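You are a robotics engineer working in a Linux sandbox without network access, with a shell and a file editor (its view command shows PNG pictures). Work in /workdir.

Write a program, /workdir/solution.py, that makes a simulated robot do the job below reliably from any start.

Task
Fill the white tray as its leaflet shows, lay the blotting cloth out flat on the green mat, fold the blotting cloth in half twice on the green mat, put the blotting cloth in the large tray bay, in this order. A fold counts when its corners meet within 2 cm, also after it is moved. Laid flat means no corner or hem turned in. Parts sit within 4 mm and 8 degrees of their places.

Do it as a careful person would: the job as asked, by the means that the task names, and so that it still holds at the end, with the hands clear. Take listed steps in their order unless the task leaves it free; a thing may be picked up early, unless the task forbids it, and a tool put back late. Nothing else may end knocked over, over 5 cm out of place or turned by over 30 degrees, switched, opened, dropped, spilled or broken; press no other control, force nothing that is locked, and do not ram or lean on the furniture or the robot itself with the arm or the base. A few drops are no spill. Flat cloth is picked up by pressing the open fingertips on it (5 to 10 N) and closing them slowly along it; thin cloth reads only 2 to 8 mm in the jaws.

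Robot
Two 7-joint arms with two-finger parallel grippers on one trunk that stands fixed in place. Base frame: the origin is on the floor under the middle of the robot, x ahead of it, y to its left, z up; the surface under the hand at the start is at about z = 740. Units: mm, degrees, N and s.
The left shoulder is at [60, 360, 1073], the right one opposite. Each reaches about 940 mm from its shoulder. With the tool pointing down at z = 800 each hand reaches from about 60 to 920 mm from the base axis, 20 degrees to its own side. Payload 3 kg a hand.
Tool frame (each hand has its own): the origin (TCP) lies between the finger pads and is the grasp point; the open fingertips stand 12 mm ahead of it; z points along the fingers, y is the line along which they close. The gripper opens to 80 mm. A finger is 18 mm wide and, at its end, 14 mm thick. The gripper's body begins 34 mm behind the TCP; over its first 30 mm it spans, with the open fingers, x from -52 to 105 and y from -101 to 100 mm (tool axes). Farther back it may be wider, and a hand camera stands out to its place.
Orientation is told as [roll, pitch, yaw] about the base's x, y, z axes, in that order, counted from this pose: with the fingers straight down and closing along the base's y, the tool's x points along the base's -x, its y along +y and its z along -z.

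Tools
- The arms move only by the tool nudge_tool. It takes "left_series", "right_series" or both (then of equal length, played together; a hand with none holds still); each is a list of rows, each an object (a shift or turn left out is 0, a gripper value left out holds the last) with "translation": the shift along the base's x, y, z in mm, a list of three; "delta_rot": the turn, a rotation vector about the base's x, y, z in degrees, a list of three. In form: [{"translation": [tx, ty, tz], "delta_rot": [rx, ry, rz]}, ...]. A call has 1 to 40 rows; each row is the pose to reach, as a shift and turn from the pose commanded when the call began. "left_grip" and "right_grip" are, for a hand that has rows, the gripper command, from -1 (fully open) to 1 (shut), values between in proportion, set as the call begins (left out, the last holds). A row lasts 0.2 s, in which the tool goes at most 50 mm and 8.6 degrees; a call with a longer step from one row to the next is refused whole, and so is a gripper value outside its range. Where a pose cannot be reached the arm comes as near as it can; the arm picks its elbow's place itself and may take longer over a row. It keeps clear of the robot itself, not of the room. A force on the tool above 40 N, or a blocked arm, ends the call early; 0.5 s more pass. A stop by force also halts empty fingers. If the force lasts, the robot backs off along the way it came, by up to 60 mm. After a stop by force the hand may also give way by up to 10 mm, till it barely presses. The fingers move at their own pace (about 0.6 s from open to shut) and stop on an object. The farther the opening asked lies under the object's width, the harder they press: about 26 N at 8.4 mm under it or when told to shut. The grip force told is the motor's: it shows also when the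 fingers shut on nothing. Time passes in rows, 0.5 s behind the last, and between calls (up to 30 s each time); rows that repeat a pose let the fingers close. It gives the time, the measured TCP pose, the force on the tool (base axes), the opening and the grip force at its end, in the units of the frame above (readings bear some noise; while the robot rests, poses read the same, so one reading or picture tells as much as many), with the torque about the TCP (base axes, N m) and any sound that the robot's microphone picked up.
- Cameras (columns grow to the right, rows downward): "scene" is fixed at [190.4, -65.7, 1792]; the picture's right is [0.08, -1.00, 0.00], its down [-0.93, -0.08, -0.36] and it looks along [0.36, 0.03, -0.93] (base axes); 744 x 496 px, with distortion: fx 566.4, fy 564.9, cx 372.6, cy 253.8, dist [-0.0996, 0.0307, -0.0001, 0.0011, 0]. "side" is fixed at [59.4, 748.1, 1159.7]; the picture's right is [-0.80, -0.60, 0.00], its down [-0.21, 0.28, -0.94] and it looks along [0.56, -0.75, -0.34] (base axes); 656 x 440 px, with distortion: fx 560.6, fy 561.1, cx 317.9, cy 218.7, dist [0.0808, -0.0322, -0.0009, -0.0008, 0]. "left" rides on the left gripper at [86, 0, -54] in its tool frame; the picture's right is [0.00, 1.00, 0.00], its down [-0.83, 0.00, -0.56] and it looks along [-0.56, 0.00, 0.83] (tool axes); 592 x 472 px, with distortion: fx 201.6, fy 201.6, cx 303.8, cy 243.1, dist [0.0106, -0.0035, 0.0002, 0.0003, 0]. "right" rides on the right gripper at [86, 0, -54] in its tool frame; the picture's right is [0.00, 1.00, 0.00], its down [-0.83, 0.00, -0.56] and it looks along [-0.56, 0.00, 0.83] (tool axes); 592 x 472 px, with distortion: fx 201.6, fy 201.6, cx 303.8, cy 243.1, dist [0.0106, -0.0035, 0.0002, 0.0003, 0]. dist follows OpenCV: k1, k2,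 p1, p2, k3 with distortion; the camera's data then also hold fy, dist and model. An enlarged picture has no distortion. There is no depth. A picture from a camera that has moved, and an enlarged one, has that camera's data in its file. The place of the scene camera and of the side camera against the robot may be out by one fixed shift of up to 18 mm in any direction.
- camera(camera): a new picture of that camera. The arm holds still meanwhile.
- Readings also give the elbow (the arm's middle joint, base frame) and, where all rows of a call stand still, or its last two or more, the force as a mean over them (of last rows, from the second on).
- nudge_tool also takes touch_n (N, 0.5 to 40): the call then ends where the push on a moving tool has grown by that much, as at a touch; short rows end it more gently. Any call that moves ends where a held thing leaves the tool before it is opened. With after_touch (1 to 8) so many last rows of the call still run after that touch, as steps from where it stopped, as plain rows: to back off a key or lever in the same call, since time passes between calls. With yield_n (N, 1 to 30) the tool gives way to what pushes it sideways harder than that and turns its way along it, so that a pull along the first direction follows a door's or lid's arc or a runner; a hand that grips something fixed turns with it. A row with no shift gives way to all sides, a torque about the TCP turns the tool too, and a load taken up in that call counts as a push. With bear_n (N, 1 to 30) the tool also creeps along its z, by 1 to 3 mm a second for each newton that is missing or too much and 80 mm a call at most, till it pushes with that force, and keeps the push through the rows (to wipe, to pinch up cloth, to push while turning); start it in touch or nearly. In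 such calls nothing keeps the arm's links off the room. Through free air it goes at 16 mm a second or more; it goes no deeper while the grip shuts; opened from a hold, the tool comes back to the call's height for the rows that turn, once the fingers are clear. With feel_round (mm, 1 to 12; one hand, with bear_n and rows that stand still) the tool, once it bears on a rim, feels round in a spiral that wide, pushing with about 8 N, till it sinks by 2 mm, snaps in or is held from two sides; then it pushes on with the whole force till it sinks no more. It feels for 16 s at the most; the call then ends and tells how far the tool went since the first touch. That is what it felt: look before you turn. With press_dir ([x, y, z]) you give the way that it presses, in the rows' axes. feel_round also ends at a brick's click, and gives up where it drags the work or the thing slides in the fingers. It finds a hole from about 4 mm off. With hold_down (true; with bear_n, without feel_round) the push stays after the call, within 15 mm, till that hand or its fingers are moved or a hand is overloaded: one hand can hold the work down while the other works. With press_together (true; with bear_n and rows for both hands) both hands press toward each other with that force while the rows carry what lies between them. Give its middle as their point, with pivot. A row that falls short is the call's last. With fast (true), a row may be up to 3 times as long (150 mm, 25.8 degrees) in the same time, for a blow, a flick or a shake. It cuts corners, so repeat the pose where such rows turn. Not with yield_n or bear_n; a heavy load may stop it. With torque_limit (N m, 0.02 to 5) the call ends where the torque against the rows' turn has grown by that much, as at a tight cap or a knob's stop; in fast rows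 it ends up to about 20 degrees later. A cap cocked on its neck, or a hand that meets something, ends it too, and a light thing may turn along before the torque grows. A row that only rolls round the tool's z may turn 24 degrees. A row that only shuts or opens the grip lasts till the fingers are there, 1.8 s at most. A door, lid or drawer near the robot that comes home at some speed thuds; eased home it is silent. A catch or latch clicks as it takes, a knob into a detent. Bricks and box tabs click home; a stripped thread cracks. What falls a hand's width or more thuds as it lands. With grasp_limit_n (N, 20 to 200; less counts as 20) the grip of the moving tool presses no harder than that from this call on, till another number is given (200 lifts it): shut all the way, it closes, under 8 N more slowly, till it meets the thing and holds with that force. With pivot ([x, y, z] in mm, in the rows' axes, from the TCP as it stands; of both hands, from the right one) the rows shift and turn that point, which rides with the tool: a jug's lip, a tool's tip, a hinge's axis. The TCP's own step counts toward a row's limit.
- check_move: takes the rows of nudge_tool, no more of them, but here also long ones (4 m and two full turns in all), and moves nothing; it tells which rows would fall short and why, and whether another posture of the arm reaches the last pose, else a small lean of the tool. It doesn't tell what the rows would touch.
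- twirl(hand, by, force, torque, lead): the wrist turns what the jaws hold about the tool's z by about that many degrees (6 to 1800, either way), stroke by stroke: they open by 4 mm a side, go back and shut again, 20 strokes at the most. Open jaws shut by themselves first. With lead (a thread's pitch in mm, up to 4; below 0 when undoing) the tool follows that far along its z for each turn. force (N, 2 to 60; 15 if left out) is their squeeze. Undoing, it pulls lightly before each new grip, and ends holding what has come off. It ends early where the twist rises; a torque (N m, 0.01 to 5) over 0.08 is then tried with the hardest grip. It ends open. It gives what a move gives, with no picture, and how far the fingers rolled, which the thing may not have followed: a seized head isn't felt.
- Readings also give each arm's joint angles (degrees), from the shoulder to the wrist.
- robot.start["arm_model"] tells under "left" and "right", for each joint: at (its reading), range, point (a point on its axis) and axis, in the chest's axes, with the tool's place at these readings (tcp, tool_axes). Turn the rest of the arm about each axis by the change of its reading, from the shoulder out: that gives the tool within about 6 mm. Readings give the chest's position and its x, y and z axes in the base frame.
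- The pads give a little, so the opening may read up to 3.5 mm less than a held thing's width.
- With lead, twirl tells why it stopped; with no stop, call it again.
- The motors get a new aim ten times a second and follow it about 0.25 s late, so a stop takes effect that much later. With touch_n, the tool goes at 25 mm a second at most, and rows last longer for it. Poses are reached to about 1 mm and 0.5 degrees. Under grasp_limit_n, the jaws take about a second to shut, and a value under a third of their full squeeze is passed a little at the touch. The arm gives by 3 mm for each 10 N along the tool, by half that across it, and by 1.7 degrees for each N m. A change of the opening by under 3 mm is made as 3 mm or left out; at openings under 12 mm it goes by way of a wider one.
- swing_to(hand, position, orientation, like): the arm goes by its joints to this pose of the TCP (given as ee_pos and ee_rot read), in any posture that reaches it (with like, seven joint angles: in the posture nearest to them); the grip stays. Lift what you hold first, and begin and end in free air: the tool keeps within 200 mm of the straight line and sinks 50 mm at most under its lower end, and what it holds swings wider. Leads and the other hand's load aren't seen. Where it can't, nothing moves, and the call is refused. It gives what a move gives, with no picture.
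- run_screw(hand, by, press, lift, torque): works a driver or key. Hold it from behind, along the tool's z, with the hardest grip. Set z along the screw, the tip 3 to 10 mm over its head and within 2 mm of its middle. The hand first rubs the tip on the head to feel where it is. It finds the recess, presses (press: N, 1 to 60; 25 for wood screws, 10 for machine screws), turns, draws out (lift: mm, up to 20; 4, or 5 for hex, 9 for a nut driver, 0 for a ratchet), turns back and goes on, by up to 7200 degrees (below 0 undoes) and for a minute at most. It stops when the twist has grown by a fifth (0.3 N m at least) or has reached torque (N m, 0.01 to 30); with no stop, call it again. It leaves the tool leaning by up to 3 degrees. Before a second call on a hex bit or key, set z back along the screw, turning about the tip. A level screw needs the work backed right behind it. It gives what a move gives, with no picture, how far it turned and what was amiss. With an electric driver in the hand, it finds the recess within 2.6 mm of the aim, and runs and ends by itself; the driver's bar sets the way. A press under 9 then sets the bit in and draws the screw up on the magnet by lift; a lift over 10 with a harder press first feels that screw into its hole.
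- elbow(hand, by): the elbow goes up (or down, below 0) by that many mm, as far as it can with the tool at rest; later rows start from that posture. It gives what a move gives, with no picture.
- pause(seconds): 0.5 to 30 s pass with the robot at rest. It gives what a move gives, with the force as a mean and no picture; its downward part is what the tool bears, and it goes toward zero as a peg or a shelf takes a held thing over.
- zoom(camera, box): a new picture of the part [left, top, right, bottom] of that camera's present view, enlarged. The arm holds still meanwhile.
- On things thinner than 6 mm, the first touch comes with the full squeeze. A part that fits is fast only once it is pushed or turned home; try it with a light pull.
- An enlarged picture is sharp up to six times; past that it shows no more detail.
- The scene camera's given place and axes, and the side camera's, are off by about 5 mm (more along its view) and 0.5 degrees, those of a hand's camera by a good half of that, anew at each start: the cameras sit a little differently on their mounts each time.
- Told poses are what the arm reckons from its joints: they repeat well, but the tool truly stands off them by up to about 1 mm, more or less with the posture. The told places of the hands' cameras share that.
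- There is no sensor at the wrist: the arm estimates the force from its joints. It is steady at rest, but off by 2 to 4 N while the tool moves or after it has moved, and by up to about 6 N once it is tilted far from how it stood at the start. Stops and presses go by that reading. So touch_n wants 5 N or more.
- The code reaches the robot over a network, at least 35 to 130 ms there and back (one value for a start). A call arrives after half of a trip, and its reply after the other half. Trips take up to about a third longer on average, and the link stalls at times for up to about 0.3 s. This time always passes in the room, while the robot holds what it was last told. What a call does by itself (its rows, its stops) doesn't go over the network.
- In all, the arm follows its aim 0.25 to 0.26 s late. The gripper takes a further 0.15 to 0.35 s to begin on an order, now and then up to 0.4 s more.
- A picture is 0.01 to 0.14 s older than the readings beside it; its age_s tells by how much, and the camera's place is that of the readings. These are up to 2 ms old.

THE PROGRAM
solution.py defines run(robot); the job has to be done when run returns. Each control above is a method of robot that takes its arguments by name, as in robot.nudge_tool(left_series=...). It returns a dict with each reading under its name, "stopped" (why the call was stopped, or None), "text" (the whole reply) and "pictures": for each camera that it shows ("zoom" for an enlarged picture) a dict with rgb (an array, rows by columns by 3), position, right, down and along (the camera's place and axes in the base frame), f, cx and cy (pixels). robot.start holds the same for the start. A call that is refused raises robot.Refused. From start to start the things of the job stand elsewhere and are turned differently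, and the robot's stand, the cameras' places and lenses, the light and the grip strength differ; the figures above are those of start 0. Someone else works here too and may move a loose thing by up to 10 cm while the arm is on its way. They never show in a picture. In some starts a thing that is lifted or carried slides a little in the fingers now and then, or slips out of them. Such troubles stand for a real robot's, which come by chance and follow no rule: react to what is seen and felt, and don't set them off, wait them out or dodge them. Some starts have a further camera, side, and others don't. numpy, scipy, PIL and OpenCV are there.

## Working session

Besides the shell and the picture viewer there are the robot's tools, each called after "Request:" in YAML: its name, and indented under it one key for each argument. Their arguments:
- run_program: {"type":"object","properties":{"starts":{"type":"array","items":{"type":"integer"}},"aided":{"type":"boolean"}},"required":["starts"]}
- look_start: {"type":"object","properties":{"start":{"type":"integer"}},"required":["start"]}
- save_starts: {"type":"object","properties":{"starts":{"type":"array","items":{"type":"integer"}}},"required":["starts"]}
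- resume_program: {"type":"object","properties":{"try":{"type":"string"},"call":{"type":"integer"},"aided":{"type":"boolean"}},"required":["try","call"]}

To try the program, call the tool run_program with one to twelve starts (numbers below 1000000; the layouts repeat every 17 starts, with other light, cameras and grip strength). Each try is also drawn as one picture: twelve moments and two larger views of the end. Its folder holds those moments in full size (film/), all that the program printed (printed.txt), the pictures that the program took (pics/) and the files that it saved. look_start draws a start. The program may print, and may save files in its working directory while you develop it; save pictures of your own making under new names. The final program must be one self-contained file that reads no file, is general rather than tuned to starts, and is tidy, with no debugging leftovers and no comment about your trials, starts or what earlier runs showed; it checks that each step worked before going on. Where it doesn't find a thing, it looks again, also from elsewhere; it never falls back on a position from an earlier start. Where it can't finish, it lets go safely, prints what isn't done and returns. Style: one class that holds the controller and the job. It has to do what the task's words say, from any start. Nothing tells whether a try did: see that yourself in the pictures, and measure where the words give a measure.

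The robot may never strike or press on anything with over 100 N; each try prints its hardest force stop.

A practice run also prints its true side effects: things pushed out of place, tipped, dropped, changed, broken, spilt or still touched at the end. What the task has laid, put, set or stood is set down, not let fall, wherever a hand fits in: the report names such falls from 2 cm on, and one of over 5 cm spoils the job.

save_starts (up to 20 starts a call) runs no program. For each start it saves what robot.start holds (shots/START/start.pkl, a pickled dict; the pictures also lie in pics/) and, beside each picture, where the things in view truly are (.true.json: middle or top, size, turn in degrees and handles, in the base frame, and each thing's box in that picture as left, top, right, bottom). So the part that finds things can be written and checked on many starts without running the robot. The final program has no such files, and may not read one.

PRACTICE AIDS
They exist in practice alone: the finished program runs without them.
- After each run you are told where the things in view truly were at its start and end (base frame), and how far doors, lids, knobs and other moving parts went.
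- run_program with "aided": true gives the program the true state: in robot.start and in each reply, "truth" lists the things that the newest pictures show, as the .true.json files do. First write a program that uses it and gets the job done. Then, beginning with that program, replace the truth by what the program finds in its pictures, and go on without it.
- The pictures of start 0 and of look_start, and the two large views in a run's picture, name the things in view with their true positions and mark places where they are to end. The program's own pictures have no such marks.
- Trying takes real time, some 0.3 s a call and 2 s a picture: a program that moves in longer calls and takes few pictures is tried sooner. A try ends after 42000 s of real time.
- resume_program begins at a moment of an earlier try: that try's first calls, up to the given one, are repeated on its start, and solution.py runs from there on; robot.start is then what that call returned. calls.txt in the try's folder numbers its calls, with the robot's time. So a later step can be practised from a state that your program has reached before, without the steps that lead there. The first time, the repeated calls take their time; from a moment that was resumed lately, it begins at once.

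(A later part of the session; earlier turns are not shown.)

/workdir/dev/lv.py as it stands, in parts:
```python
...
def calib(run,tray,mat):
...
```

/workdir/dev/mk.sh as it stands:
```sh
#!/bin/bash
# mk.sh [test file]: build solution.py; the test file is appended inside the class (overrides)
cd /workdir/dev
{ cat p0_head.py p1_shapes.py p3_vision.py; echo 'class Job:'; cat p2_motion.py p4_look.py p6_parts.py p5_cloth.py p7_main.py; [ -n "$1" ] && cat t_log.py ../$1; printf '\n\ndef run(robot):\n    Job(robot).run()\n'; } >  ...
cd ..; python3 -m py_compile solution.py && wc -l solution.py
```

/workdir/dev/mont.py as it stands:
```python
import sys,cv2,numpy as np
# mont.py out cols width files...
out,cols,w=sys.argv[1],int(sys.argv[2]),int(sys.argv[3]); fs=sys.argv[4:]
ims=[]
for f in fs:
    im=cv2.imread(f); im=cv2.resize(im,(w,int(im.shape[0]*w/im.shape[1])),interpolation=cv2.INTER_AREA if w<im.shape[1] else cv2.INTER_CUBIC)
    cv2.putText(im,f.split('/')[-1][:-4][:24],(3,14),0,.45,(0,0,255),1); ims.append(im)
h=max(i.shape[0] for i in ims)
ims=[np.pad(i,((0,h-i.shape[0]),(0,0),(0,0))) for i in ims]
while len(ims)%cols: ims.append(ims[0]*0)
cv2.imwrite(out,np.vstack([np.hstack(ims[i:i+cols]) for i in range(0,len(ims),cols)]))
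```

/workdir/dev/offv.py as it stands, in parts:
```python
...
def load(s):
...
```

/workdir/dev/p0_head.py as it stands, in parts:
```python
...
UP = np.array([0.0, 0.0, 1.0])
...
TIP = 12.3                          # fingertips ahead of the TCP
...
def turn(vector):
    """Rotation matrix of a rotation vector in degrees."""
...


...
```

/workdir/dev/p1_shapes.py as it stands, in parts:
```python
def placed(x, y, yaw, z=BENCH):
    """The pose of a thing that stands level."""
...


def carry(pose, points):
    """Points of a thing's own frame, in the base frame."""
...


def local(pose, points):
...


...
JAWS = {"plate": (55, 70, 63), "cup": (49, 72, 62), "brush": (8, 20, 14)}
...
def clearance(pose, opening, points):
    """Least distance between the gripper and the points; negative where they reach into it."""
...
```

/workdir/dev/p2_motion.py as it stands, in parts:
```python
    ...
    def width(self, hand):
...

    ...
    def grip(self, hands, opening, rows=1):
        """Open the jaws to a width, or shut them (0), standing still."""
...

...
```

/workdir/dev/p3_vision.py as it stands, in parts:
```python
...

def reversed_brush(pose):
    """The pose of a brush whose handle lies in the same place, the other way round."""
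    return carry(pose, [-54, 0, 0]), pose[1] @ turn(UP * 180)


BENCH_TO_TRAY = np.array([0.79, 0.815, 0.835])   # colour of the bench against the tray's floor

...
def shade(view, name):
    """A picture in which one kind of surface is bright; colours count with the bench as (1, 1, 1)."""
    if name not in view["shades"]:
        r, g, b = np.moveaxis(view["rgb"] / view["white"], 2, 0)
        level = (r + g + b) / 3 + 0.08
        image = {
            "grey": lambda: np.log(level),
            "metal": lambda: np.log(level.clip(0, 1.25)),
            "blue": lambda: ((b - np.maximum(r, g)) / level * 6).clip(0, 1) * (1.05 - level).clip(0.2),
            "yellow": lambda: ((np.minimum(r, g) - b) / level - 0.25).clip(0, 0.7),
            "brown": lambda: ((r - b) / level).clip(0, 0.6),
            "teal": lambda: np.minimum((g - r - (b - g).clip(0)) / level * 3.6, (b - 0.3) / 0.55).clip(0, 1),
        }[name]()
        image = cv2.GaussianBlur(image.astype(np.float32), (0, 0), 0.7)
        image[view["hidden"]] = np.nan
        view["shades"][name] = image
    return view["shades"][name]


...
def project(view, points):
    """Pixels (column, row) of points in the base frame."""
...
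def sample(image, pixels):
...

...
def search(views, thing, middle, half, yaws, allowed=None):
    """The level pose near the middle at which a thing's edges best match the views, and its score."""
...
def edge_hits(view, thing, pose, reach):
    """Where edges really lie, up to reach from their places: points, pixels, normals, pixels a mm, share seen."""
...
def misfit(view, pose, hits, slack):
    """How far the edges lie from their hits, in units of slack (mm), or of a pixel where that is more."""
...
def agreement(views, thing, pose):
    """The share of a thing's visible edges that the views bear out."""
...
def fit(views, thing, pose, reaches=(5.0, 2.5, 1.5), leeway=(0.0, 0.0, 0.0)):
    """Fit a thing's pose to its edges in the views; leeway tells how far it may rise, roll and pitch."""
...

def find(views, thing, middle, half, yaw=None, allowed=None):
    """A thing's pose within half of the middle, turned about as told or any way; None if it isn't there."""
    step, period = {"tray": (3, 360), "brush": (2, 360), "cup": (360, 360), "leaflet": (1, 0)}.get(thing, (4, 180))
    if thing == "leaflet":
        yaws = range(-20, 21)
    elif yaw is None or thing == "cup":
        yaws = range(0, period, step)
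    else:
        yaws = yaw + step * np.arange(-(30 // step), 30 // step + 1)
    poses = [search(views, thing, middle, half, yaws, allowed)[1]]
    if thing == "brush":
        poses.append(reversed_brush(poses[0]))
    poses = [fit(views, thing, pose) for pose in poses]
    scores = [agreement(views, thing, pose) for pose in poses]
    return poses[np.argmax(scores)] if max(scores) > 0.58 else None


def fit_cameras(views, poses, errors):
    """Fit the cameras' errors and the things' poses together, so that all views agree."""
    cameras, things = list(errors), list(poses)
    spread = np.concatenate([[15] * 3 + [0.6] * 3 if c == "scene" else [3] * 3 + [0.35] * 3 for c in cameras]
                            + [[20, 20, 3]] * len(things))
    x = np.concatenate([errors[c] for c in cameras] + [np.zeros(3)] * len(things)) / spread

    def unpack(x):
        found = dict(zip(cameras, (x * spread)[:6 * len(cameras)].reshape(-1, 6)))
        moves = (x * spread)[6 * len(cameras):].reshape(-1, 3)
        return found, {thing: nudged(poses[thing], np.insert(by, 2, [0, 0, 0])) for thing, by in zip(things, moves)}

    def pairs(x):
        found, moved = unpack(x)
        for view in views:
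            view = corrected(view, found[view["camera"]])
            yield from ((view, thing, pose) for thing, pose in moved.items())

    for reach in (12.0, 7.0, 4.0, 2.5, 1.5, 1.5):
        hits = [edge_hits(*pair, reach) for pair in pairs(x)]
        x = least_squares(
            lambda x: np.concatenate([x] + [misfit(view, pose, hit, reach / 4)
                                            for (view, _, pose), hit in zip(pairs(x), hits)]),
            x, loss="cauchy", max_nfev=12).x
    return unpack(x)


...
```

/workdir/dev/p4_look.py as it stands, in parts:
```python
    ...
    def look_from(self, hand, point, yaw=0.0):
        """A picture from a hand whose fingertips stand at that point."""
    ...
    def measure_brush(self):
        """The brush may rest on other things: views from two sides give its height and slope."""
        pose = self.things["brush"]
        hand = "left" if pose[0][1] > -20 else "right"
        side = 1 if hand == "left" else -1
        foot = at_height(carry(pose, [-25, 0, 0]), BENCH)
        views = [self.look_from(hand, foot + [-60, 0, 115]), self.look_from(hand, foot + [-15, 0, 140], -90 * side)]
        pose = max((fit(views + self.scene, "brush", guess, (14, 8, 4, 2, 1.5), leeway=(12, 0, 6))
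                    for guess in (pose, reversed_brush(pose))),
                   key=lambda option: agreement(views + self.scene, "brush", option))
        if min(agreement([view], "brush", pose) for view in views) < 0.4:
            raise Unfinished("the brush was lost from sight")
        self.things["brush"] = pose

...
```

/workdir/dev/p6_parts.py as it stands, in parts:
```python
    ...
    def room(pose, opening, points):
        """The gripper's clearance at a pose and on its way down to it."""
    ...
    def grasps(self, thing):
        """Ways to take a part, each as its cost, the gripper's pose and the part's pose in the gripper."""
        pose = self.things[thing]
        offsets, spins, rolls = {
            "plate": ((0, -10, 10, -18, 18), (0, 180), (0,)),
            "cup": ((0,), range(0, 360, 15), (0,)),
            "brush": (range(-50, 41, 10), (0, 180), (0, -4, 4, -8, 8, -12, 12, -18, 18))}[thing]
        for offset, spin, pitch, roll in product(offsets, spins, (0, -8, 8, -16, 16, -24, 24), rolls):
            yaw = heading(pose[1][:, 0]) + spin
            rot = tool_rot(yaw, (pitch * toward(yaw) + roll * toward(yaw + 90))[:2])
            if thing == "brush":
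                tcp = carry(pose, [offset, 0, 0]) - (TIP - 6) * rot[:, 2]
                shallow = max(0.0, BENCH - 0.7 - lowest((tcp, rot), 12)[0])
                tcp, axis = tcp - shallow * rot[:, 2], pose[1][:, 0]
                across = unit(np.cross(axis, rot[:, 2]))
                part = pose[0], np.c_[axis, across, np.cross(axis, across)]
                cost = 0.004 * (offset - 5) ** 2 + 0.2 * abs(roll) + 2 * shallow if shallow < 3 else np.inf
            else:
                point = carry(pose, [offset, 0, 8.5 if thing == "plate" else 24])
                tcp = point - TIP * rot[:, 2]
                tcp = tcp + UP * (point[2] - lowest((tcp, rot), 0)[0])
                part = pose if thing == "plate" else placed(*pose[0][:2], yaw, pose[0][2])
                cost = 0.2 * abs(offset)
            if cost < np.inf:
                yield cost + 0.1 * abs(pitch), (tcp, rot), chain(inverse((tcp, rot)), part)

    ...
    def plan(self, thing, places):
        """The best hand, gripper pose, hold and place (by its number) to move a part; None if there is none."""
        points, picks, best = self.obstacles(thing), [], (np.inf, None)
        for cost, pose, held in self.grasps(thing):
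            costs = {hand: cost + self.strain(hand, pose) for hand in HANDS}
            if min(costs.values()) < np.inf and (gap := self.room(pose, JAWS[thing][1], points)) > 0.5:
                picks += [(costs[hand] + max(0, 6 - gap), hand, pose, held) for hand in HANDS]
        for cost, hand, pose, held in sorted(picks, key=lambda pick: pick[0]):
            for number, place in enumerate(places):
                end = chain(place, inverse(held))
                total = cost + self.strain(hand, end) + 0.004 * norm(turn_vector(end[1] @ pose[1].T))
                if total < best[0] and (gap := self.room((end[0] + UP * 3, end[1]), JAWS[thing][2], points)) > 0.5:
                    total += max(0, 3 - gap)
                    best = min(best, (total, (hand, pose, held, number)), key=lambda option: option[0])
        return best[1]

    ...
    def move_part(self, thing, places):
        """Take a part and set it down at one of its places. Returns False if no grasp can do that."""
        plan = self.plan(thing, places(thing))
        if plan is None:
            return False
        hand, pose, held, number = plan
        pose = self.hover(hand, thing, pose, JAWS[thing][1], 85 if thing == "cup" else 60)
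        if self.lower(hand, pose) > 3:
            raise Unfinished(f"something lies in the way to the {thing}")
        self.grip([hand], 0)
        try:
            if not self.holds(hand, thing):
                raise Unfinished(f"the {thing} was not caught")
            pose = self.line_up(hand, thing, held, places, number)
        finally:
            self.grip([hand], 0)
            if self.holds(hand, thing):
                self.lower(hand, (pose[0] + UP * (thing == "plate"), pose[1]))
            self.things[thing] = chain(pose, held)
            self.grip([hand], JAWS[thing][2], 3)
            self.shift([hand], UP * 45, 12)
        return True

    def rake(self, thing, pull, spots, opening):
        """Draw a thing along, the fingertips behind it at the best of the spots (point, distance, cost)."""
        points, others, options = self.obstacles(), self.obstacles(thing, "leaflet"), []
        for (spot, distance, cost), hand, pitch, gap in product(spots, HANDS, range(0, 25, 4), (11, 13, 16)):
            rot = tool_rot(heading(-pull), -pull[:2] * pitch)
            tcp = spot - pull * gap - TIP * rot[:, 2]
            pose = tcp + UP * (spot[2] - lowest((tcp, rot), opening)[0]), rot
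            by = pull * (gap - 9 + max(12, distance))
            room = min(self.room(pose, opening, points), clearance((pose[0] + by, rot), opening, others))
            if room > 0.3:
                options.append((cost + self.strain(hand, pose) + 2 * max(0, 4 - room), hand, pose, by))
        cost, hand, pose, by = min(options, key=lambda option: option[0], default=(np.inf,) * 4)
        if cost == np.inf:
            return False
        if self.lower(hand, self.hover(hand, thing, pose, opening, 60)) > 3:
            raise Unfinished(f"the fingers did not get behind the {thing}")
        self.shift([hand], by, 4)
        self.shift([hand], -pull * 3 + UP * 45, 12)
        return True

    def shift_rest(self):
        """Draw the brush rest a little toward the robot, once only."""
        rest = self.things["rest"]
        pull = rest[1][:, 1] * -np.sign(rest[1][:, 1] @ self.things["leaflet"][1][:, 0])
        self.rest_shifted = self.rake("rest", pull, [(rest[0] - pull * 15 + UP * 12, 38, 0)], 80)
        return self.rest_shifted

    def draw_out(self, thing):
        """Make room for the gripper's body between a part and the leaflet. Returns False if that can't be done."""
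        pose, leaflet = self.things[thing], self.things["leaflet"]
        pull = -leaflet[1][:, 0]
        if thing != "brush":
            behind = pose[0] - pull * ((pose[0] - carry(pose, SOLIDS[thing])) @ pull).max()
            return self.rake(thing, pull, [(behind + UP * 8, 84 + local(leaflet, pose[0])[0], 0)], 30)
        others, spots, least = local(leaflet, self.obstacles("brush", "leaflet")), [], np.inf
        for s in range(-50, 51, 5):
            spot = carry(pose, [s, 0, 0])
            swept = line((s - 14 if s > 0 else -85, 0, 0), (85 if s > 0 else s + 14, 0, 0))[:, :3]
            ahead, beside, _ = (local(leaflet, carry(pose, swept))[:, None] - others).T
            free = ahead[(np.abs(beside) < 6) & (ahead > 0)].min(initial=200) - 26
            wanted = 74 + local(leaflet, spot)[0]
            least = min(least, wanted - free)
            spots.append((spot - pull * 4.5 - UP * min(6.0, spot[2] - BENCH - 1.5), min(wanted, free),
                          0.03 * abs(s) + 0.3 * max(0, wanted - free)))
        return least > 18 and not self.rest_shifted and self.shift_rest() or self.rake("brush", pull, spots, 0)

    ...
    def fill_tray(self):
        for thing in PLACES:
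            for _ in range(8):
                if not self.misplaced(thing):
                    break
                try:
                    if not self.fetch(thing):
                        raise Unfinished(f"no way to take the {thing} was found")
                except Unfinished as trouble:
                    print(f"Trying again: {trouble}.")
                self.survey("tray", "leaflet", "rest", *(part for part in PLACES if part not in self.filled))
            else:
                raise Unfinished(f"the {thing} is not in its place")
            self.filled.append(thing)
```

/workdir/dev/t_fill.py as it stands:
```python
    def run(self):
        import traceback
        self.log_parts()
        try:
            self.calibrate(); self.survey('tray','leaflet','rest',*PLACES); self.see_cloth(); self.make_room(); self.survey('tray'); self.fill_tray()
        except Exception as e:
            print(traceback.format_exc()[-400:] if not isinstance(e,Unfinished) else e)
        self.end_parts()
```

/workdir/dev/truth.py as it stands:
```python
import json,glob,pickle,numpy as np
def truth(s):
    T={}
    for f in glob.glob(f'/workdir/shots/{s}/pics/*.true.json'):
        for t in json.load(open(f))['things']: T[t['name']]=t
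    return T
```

View /tmp/m.png

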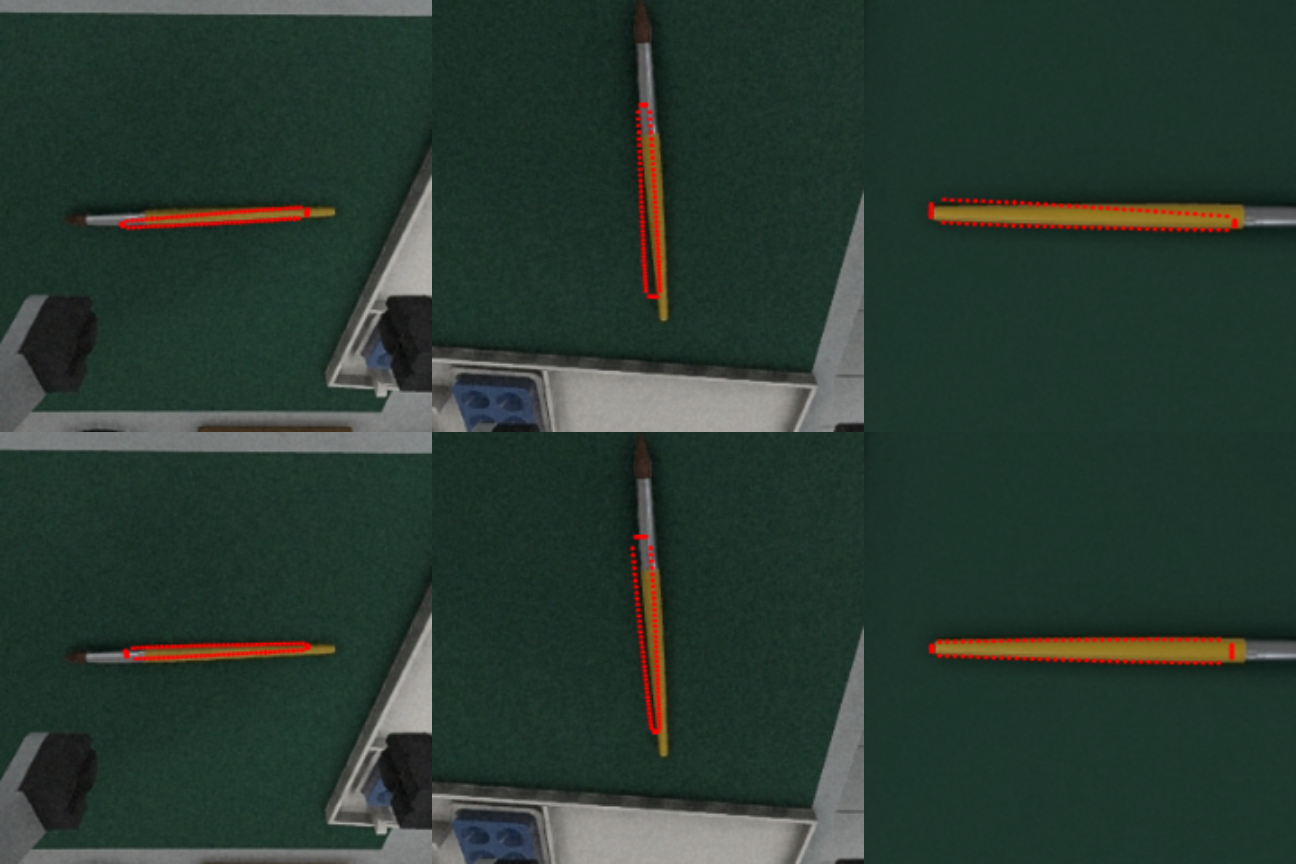

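```bash
cd /workdir; P=runs/041_start8/pics; python3 dev/mont.py /tmp/m.png 3 440 $P/091_left.png $P/094_left.png $P/114_left.png $P/117_left.png $P/139_left.png $P/157_right.png; cat > /tmp/b2.py <<'E'
exec(open('/workdir/dev/lv.py').read())
np.set_printoptions(suppress=True,precision=1)
def stands(views,pose):
    spots = carry(pose, [[(s, y, 0) for s in range(38, 78, 2)] for y in (0, -8, 8)])
    levels = np.hstack([sample(shade(view, "grey"), project(view, spots)) for view in views])
    return round(float(np.nanmean(np.append(np.abs(levels[1:] - levels[0]).min(axis=0), 0))),2)
def mk(v,kind):
    r,g,b=np.moveaxis(v['rgb']/v['white'],2,0); level=(r+g+b)/3+.08; y=np.minimum(r,g)-b
    im={'old':(y/level-.25).clip(0,.7),'lin':(y-.15).clip(0,.9),'max':(y/np.maximum(level,.75)-.2).clip(0,.8),'dil':(y/cv2.dilate(level,np.ones((7,7)))-.15).clip(0,.9)}[kind]
    return dict(v,shades={'yellow':cv2.GaussianBlur(im.astype('f4'),(0,0),.7)})
for run,tray,mat,cases in (('041_start5',(523,-11,85),(555,-255),[((120,121,122,123),(480,-250,744.5)),((23,24,25,26),(758,158,753))]),('041_start13',(472,48,28),(505,-205),[((23,24,25,26),(733,176,744.5))]),('041_start8',(520,41,-91),(555,-255),[((171,172,173,174),(390,45,762.8)),((23,24,25,26),(799,104,760))])):
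    get=calib(run,tray,mat)
    for ns,at in cases:
        S0=[get(n) for n in ns]
        for kind in ('old','lin','max','dil'):
            S=[mk(v,kind) for v in S0]
            p=fit(S,'brush',search(S,'brush',np.array(at,float),70,range(0,360,2))[1]); a,b=stands(S,p),stands(S,reversed_brush(p))
            if b>a: p=fit(S,'brush',reversed_brush(p))
            v=max(S,key=lambda v:agreement([v],'brush',p)); h=edge_hits(v,'brush',p,3.0); m=misfit(v,p,h,0.001)*.8/h[3]; s=h[0][:,0]; fl=np.abs(h[0][:,1])>2.55
            print(run[4:],kind,a,b,p[0],round(agreement(S,'brush',p),2),[round(float(m[fl&(s>=a)&(s<a+30)].mean()),1) for a in (-85,-55,-25,5)],m[s==-85].mean().round(1),m[s==31].mean().round(1))
E
ls runs/041_start13/pics runs/041_start5/pics | grep 'zoom.png' | awk -F_ '$1<30' | tr '\n' ' '; python3 /tmp/b2.py 2>&1 | grep -v -i warn
```

```text
022_zoom.png 023_zoom.png 024_zoom.png 025_zoom.png 026_zoom.png 027_zoom.png 021_zoom.png 022_zoom.png 023_zoom.png 025_zoom.png 026_zoom.png 027_zoom.png   print(run[4:],kind,a,b,p[0],round(agreement(S,'brush',p),2),[round(float(m[fl&(s>=a)&(s<a+30)].mean()),1) for a in (-85,-55,-25,5)],m[s==-85].mean().round(1),m[s==31].mean().round(1))
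  ret = ret.dtype.type(ret / rcount)
start5 old 0.77 0.02 [ 480.1 -254.5  744.5] 0.6 [0.9, 0.7, 0.4, 0.8] 2.8 -0.0
start5 lin 0.83 0.02 [ 480.5 -250.5  744.5] 0.93 [-0.2, -0.3, -0.3, -0.2] 0.0 nan
start5 max 0.74 0.02 [ 480.5 -254.5  744.5] 0.93 [0.1, -0.1, -0.2, -0.2] nan -0.0
start5 dil 0.74 0.04 [ 480.6 -254.2  744.5] 0.93 [-0.0, -0.1, -0.1, -0.1] nan 0.4
Traceback (most recent call last):
  File "/tmp/b2.py", line 14, in <module>
    S0=[get(n) for n in ns]
        ~~~^^^
  File "<string>", line 21, in get
  File "<string>", line 9, in hv
IndexError: list index out of range
```

View /tmp/m.png

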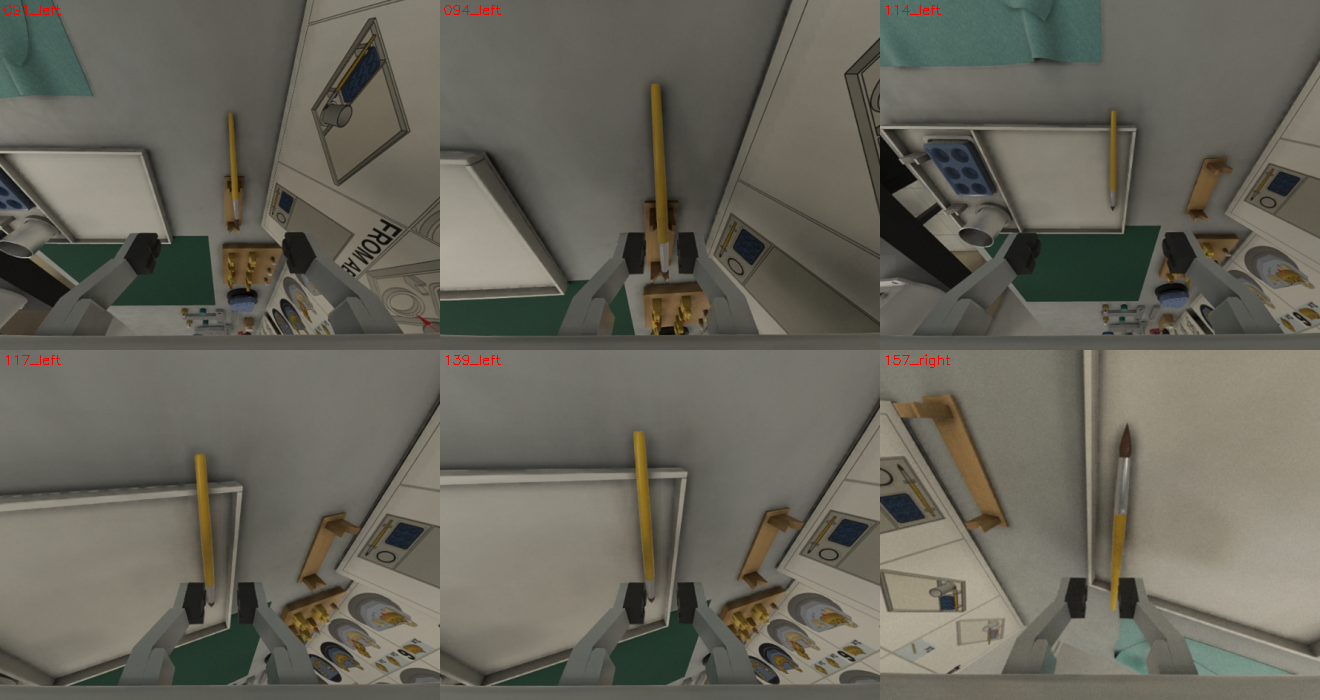

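```bash
cd /workdir; python3 - <<'E'
def sub(f,a,b,cnt=1):
    s=open(f).read(); assert a in s,(f,a); open(f,'w').write(s.replace(a,b,cnt))
sub('dev/p3_vision.py','((np.minimum(r, g) - b) / level - 0.25).clip(0, 0.7)','((np.minimum(r, g) - b) / level.clip(0.75) - 0.2).clip(0, 0.8)')
E
cat > /tmp/b3.py <<'E'
exec(open('/workdir/dev/offv.py').read())
np.set_printoptions(suppress=True,precision=1)
for s in (1,2,6,7,9,10,13,15,16):
    V,P,T=load(s); t=T['build-up brush']; p0=placed(*t['centre'][:2],t['yaw'],t['centre'][2]+.3); o=f'{s}'
    for n in ('z_brush','l_brush'):
        v=V[n]; p=fit([v],'brush',p0,(4,2.5,1.5)); p=(carry(p,[local(p,p0[0])[0],0,0]),p[1])
        x=np.arange(-100,100,.25); pts=project(v,carry(p,np.c_[x,0*x,0*x]))[None]
        y=np.nan_to_num(sample(shade(v,'yellow'),pts)[0]); on=x[(y>.5*np.median(y[(x>-60)&(x<20)]))&(x<50)]
        br=np.nan_to_num(sample(shade(v,'brown'),pts)[0]); tu=x[(br>.3)&(x>55)]
        o+=f' | {n} {on.min():.1f} {on.max():.1f} tuft {tu.min(initial=99):.0f} {tu.max(initial=0):.0f} ag{agreement([v],"brush",p):.2f}'
    print(o)
E
python3 /tmp/b3.py
```

```text
1 | z_brush -86.5 30.5 tuft 68 82 ag0.91 | l_brush -86.2 28.8 tuft 69 78 ag0.81
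2 | z_brush -83.5 30.8 tuft 68 84 ag0.93 | l_brush -82.8 29.5 tuft 71 76 ag0.93
6 | z_brush -85.5 30.2 tuft 68 83 ag1.00 | l_brush -83.8 29.0 tuft 69 78 ag0.93
7 | z_brush -83.8 30.8 tuft 68 83 ag0.93 | l_brush -81.0 30.5 tuft 70 74 ag0.92
9 | z_brush -84.5 32.0 tuft 70 82 ag0.93 | l_brush -82.2 31.5 tuft 99 0 ag0.93
10 | z_brush -85.5 31.2 tuft 69 82 ag0.97 | l_brush -71.8 30.2 tuft 72 78 ag0.93
13 | z_brush -83.8 34.0 tuft 72 85 ag0.86 | l_brush -83.5 30.8 tuft 72 78 ag1.00
15 | z_brush -84.0 20.0 tuft 81 83 ag0.86 | l_brush -84.5 18.0 tuft 99 0 ag0.88
16 | z_brush -83.5 33.2 tuft 71 85 ag0.86 | l_brush -83.8 33.2 tuft 74 80 ag0.85
```

```bash
cd /workdir; python3 - <<'E'
def sub(f,a,b,cnt=1):
    s=open(f).read(); assert a in s,(f,a); open(f,'w').write(s.replace(a,b,cnt))
def between(f,a,b,new):
    s=open(f).read(); i=s.index(a); j=s.index(b,i) if b else len(s); open(f,'w').write(s[:i]+new+s[j:])
f='dev/p3_vision.py'
between(f,'def reversed_brush','BENCH_TO_TRAY =','')
sub(f,'def find(','''def tip_first(views, pose):
    """The brush's pose, turned end for end if ferrule and tuft show beyond the handle's other end."""
    def contrast(pose):
        spots = carry(pose, [[(s, y, 0) for s in range(38, 78, 2)] for y in (0, -8, 8)])
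        levels = np.hstack([sample(shade(view, "grey"), project(view, spots)) for view in views])
        return np.nanmean(np.append(np.abs(levels[1:] - levels[0]).min(axis=0), 0))

    return max(pose, (carry(pose, [-54, 0, 0]), pose[1] @ turn(UP * 180)), key=contrast)


def find(''')
between(f,'    poses = [search(views, thing, middle, half, yaws, allowed)[1]]','def fit_cameras','''    pose = fit(views, thing, search(views, thing, middle, half, yaws, allowed)[1])
    if thing == "brush":
        pose = fit(views, thing, tip_first(views, pose))
    return pose if agreement(views, thing, pose) > 0.58 else None


''')
f='dev/p4_look.py'
between(f,'        views = [self.look_from(hand, foot + [-60','        if min(agreement([view], "brush"','''        aside = 140 * side * (side * pose[1][0, 0] * pose[1][1, 0] > 0.2)
        views = [self.look_from(hand, foot + [-60, aside, 100]), self.look_from(hand, foot + [-15, 0, 140], -90 * side)]
        for reaches in ((14, 8, 4, 2), (4, 2, 1.5)):
            pose = tip_first(views, fit(views + self.scene, "brush", pose, reaches, leeway=(12, 0, 6)))
''')
f='dev/p6_parts.py'
sub(f,'(TIP - 6) * rot','(TIP - 7) * rot')
sub(f,'+ 2 * shallow if shallow < 3 else','+ 2 * shallow if shallow < 4 else')
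sub(f,'''            if min(costs.values()) < np.inf and (gap := self.room(pose, JAWS[thing][1], points)) > 0.5:
''','''            if min(costs.values()) == np.inf:
                continue
            gap = min(self.room(pose, JAWS[thing][1], points), clearance(pose, JAWS[thing][0], points))
            if gap > 0.5:
''')
sub(f,'self.grip([hand], JAWS[thing][2], 3)','self.grip([hand], max(JAWS[thing][2], self.width(hand) + 6), 3)')
sub(f,'(11, 13, 16)','(11, 13, 16, 20)')
sub(f,'''        return least > 18 and not self.rest_shifted and self.shift_rest() or self.rake("brush", pull, spots, 0)''','''        return least > 18 and self.shift_rest() or self.rake("brush", pull, spots, 0) or self.shift_rest()''')
sub(f,'''once only."""
''','''once only. Returns whether it did."""
        if self.rest_shifted:
            return False
''')
sub(f,'for _ in range(8):','for _ in range(12):')
E
bash dev/mk.sh dev/t_fill.py; python3 /tmp/t7.py; grep -n . runs/034_start0/calls.txt | sed -n 30,60p | cut -d: -f2 | tr '\n' ';'; cat runs/034_start*/printed.txt | grep -E 'fold2|^w|bay|^-?2 ' | cut -c1-110
```

```text
1307 solution.py
1: RAKE brush l s7 g5.3 by42 br l ln[0. 0.] s0 g6 | 4
2: RAKE brush l s-2 g6.0 by26 br l ln[0. 0.] s10 g6 | 3
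3: br l ln[0. 0.] s-30 g12 | 3
5: br* l ln[18.  3.] s0 g6 | RAKE plate l s-1 g4.5 by39 pl* l ln[0. 0.] s0 g18 | 5
6: RAKE rest l s0 g4.3 by45 RAKE brush l s45 g6.9 by49 RAKE brush l s34 g7.6 by23 br* l ln[4. 1.] s10 g1 | 6
7: br r ln[11. 13.] s10 g6 | 1
8: br l ln[8. 1.] s-10 g8 | 2
9: RAKE brush l s4 g5.7 by33 br l ln[0. 0.] s10 g6 | 3
10: RAKE brush l s-4 g4.3 by37 br l ln[0. 0.] s10 g7 | 3
13: RAKE brush l s32 g6.0 by44 br l ln[0. 0.] s20 g1 | 4
15: br r ln[6. 7.] s-40 g1 | 1
16: br l ln[ 4. -2.] s-20 g5 | 1
30 77.0 s zoom;31 77.1 s camera;32 80.0 s nudge_tool;33 84.6 s nudge_tool;34 86.0 s nudge_tool;35 91.6 s nudge_tool;36 92.3 s nudge_tool;37 98.9 s nudge_tool;38 100.5 s nudge_tool;39 102.3 s nudge_tool;40 109.0 s nudge_tool;41 109.1 s camera;42 109.2 s zoom;43 109.3 s camera;44 114.2 s nudge_tool;45 115.6 s nudge_tool;46 118.0 s nudge_tool;47 118.7 s nudge_tool;48 123.3 s nudge_tool;49 124.9 s nudge_tool;50 125.7 s nudge_tool;51 128.4 s nudge_tool;52 129.6 s nudge_tool;53 134.1 s nudge_tool;54 134.2 s camera;55 134.3 s zoom;56 134.4 s camera;57 137.9 s nudge_tool;58 139.5 s nudge_tool;59 140.6 s nudge_tool;60 142.0 s nudge_tool;2 4 46 46 12 0
wanted [511.0, -280.0]
w 9.1
fold2 (201, [[-2, -45, -3], [6, -48, -2], [-16, -53, 8], [12, 146, -3]], 783.0)
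w 0.0
2 4 46 56 12 0
wanted [511.0, -316.0]
w 2.5
fold2 (25, [[2, 12, -2], [7, 7, -1], [1, -11, -1], [-11, -8, 5]], 757.0)
w 2.5
bay (11, [[-2, 2, -4], [0, 2, -4], [0, -6, 0], [2, 1, 6]], 763.0)
2 4 46 46 12 1
wanted [511.0, -256.0]
w 2.2
fold2 (216, [[0, -45, -2], [4, -48, -1], [-17, -60, 5], [13, 154, -2]], 771.0)
w 0.0
-2 9 46 46 9 0
wanted [511.0, -448.0]
w 7.1
fold2 (27, [[1, 7, -4], [7, 1, -3], [-2, -15, -4], [-5, 6, 12]], 767.0)
w 3.0
bay (26, [[2, -2, -4], [-2, -4, -6], [1, -4, -2], [0, 12, 14]], 773.0)
-2 4 46 46 12 0
wanted [499.0, -412.0]
w 3.0
fold2 (13, [[-4, 4, -4], [3, -2, -4], [1, -6, 2], [-1, 4, 6]], 764.0)
w 4.2
bay (15, [[1, 2, -5], [-1, -2, -5], [0, -6, 1], [1, 6, 8]], 763.0)
2 9 46 56 12 0
wanted [561.0, -215.0]
w 2.4
fold2 (29, [[4, 1, -7], [10, -4, -6], [-2, -5, 6], [-12, 9, 7]], 775.0)
w 2.6
bay (29, [[6, 12, -5], [4, 2, -5], [-2, -8, -5], [-8, -5, 14]], 789.0)
2 4 46 56 9 0
wanted [561.0, -412.0]
w 3.6
fold2 (12, [[-1, 2, -5], [3, -1, -4], [-1, -5, 5], [-1, 3, 3]], 767.0)
w 4.0
bay (13, [[2, 0, -4], [3, 2, -4], [-4, -5, 0], [-2, 4, 8]], 764.0)
-2 9 46 56 12 0
wanted [561.0, -359.0]
w 3.0
fold2 (21, [[-4, 8, -7], [2, 1, -6], [2, -8, 5], [1, 0, 8]], 756.0)
w 3.6
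bay (23, [[3, 6, -8], [-1, 3, -8], [-7, -6, 9], [5, -3, 8]], 768.0)
```

```bash
cd /workdir; for d in runs/034_start*; do echo $d $(grep fold2 $d/printed.txt | cut -c1-12) $(ls $d/pics | grep zoom.png | tr '\n' ' '); done; F=""; for d in runs/034_start*; do f=$(ls $d/pics/*zoom.png | sed -n 3p); cp $f /tmp/$(basename $d).png; F="$F /tmp/$(basename $d).png"; done; python3 dev/mont.py /tmp/m.png 4 380 $F
```

```text
runs/034_start0 fold2 (201, 041_zoom.png 057_zoom.png 073_zoom.png
runs/034_start10 fold2 (25, [ 027_zoom.png 043_zoom.png 059_zoom.png 078_zoom.png
runs/034_start12 fold2 (216, 040_zoom.png 057_zoom.png 075_zoom.png
runs/034_start15 fold2 (27, [ 037_zoom.png 053_zoom.png 069_zoom.png 088_zoom.png
runs/034_start3 fold2 (13, [ 039_zoom.png 055_zoom.png 071_zoom.png 091_zoom.png
runs/034_start6 fold2 (29, [ 027_zoom.png 043_zoom.png 059_zoom.png 078_zoom.png
runs/034_start7 fold2 (12, [ 037_zoom.png 053_zoom.png 069_zoom.png 089_zoom.png
runs/034_start9 fold2 (21, [ 038_zoom.png 054_zoom.png 070_zoom.png 089_zoom.png
```

View /tmp/m.png

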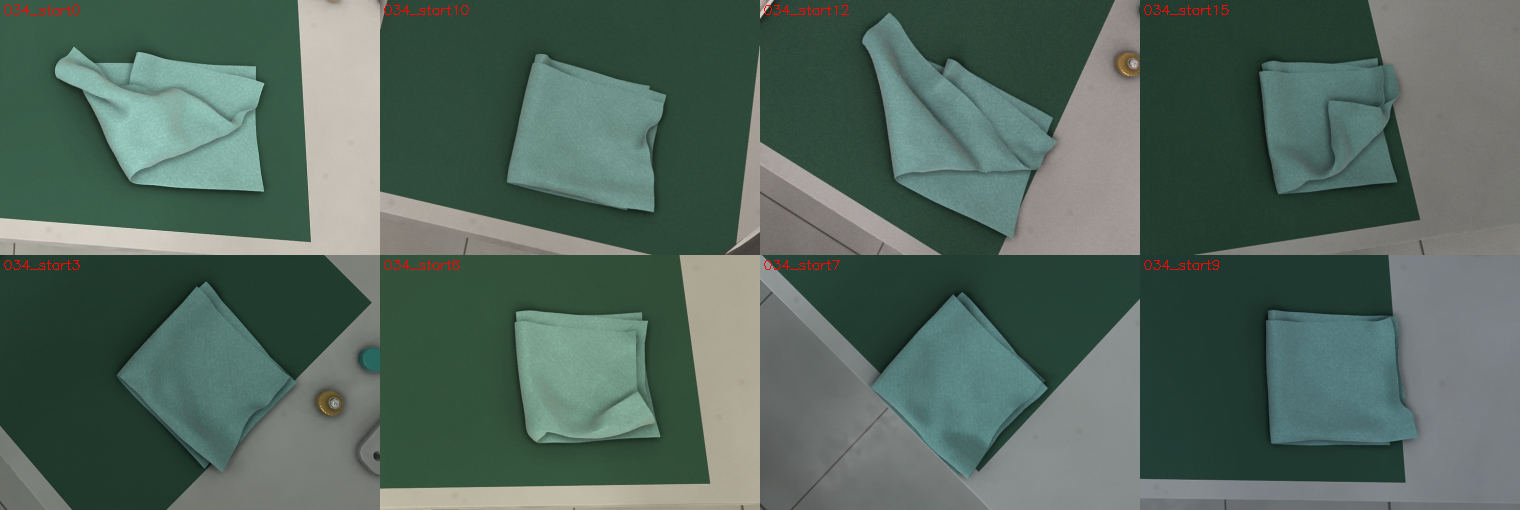

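```bash
cd /workdir; cat dev/truth.py; for d in runs/034_start*; do echo $(basename $d) $(grep -E '^(flat|fold1|strip)' $d/printed.txt | sed 's/\.0//g'); done; python3 - <<'E'
import sys; sys.path.insert(0,'dev')
from truth import truth
import numpy as np
for s in range(17):
    T=truth(s); m=T['green mat']['top']; o=[]
    import glob,json
    A={}
    for f in glob.glob(f'shots/{s}/**/*.true.json',recursive=True):
        d=json.load(open(f)); d=d if isinstance(d,list) else d.get('things',d.get('truth'))
        for t in d:
            c=t.get('centre') or t.get('top')
            if c and 'size' in t: A[(t['name'],tuple(c))]=t
    for (n,c),t in A.items():
        dx,dy=c[0]-m[0],c[1]-m[1]; r=max(t['size'][:2])/2
        if dy<-150 and -dy-200-r<70 and dx-r<200 and 'mat' not in n and r<150: o.append(f"{n[:10]}({dx:.0f},{-dy-200:.0f})r{r:.0f}h{t['size'][2]:.0f}")
    tr=T['build-up tray']
    print(s,m[:2],'tray',tr['centre'][:2],tr['yaw'],' '.join(o))
E
```

```text
import json,glob,pickle,numpy as np
def truth(s):
    T={}
    for f in glob.glob(f'/workdir/shots/{s}/pics/*.true.json'):
        for t in json.load(open(f))['things']: T[t['name']]=t
    return T
034_start0 flat (0.98, [272, 279, 270, 261], 745, [508, -279]) strip 30 0 26 -37 fold1 ([-6, 3, -1], [-3, -8, 0])
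034_start10 flat (0.97, [273, 277, 272, 263], 754, [506, -317]) strip 30 0 14 -99 fold1 ([-6, 5, -1], [-3, -7, 0])
034_start12 flat (0.95, [263, 272, 267, 265], 759, [507, -268]) strip 30 12 24 -13 fold1 ([-3, 2, -1], [2, -8, -6])
034_start15 flat (0.99, [270, 276, 269, 263], 748, [514, -443]) strip 30 -2 5 -20 fold1 ([-7, 6, -1], [-2, 0, -1])
034_start3 flat (0.98, [272, 276, 265, 267], 749, [496, -413]) strip 30 0 5 -3 fold1 ([-6, 6, 0], [-5, -4, 0])
034_start6 flat (0.99, [271, 281, 270, 263], 746, [559, -215]) strip 30 0 11 -52 fold1 ([-6, 6, -1], [-4, -8, 0])
034_start7 flat (0.98, [272, 274, 267, 264], 749, [561, -414]) strip -30 10 8 -13 fold1 ([-5, 3, -1], [-2, -5, 0])
034_start9 flat (0.97, [269, 277, 263, 264], 748, [557, -360]) strip 30 6 13 -12 fold1 ([-6, 8, -1], [1, -1, 0])
0 [555.0, -255.0] tray [523.0, 42.0] 110.0 
1 [605.0, -305.0] tray [572.0, -49.0] -157.0 
2 [605.0, -305.0] tray [582.0, -47.0] 15.0 
3 [455.0, -355.0] tray [418.0, -139.0] 174.0 
4 [605.0, -255.0] tray [592.0, 47.0] -88.0 
5 [555.0, -255.0] tray [523.0, -11.0] 85.0 
6 [605.0, -205.0] tray [590.0, 57.0] -89.0 
7 [605.0, -355.0] tray [591.0, -134.0] -156.0 
8 [555.0, -255.0] tray [520.0, 41.0] -91.0 
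9 [605.0, -305.0] tray [577.0, -73.0] -14.0 
10 [555.0, -355.0] tray [529.0, -44.0] 89.0 
11 [605.0, -255.0] tray [600.0, 23.0] -5.0 
12 [555.0, -205.0] tray [508.0, 62.0] 163.0 
13 [505.0, -205.0] tray [472.0, 48.0] 28.0 
14 [555.0, -355.0] tray [515.0, -18.0] -90.0 
15 [555.0, -405.0] tray [574.0, -115.0] 2.0 
16 [555.0, -205.0] tray [527.0, 12.0] 91.0 
```

```bash
cd /workdir; python3 - <<'E'
import sys; sys.path.insert(0,'dev')
from truth import truth
T=truth(3); print({k:v for k,v in T['ball nut'].items() if k!='box'} if 'ball nut' in T else list(T))
E
python3 dev/mont.py /tmp/m.png 3 500 shots/3/pics/000_scene.png shots/15/pics/000_scene.png shots/7/pics/000_scene.png
```

```text
['build-up tray', 'welled mixing plate', 'rinsing cup', 'build-up brush', 'blotting cloth', 'green mat', 'large tray bay', 'wooden brush rest', 'premolar section', 'premolar die', 'incisor section', 'molar die', 'double molar section', 'canine die', 'single molar section', 'build-up tray leaflet']
```

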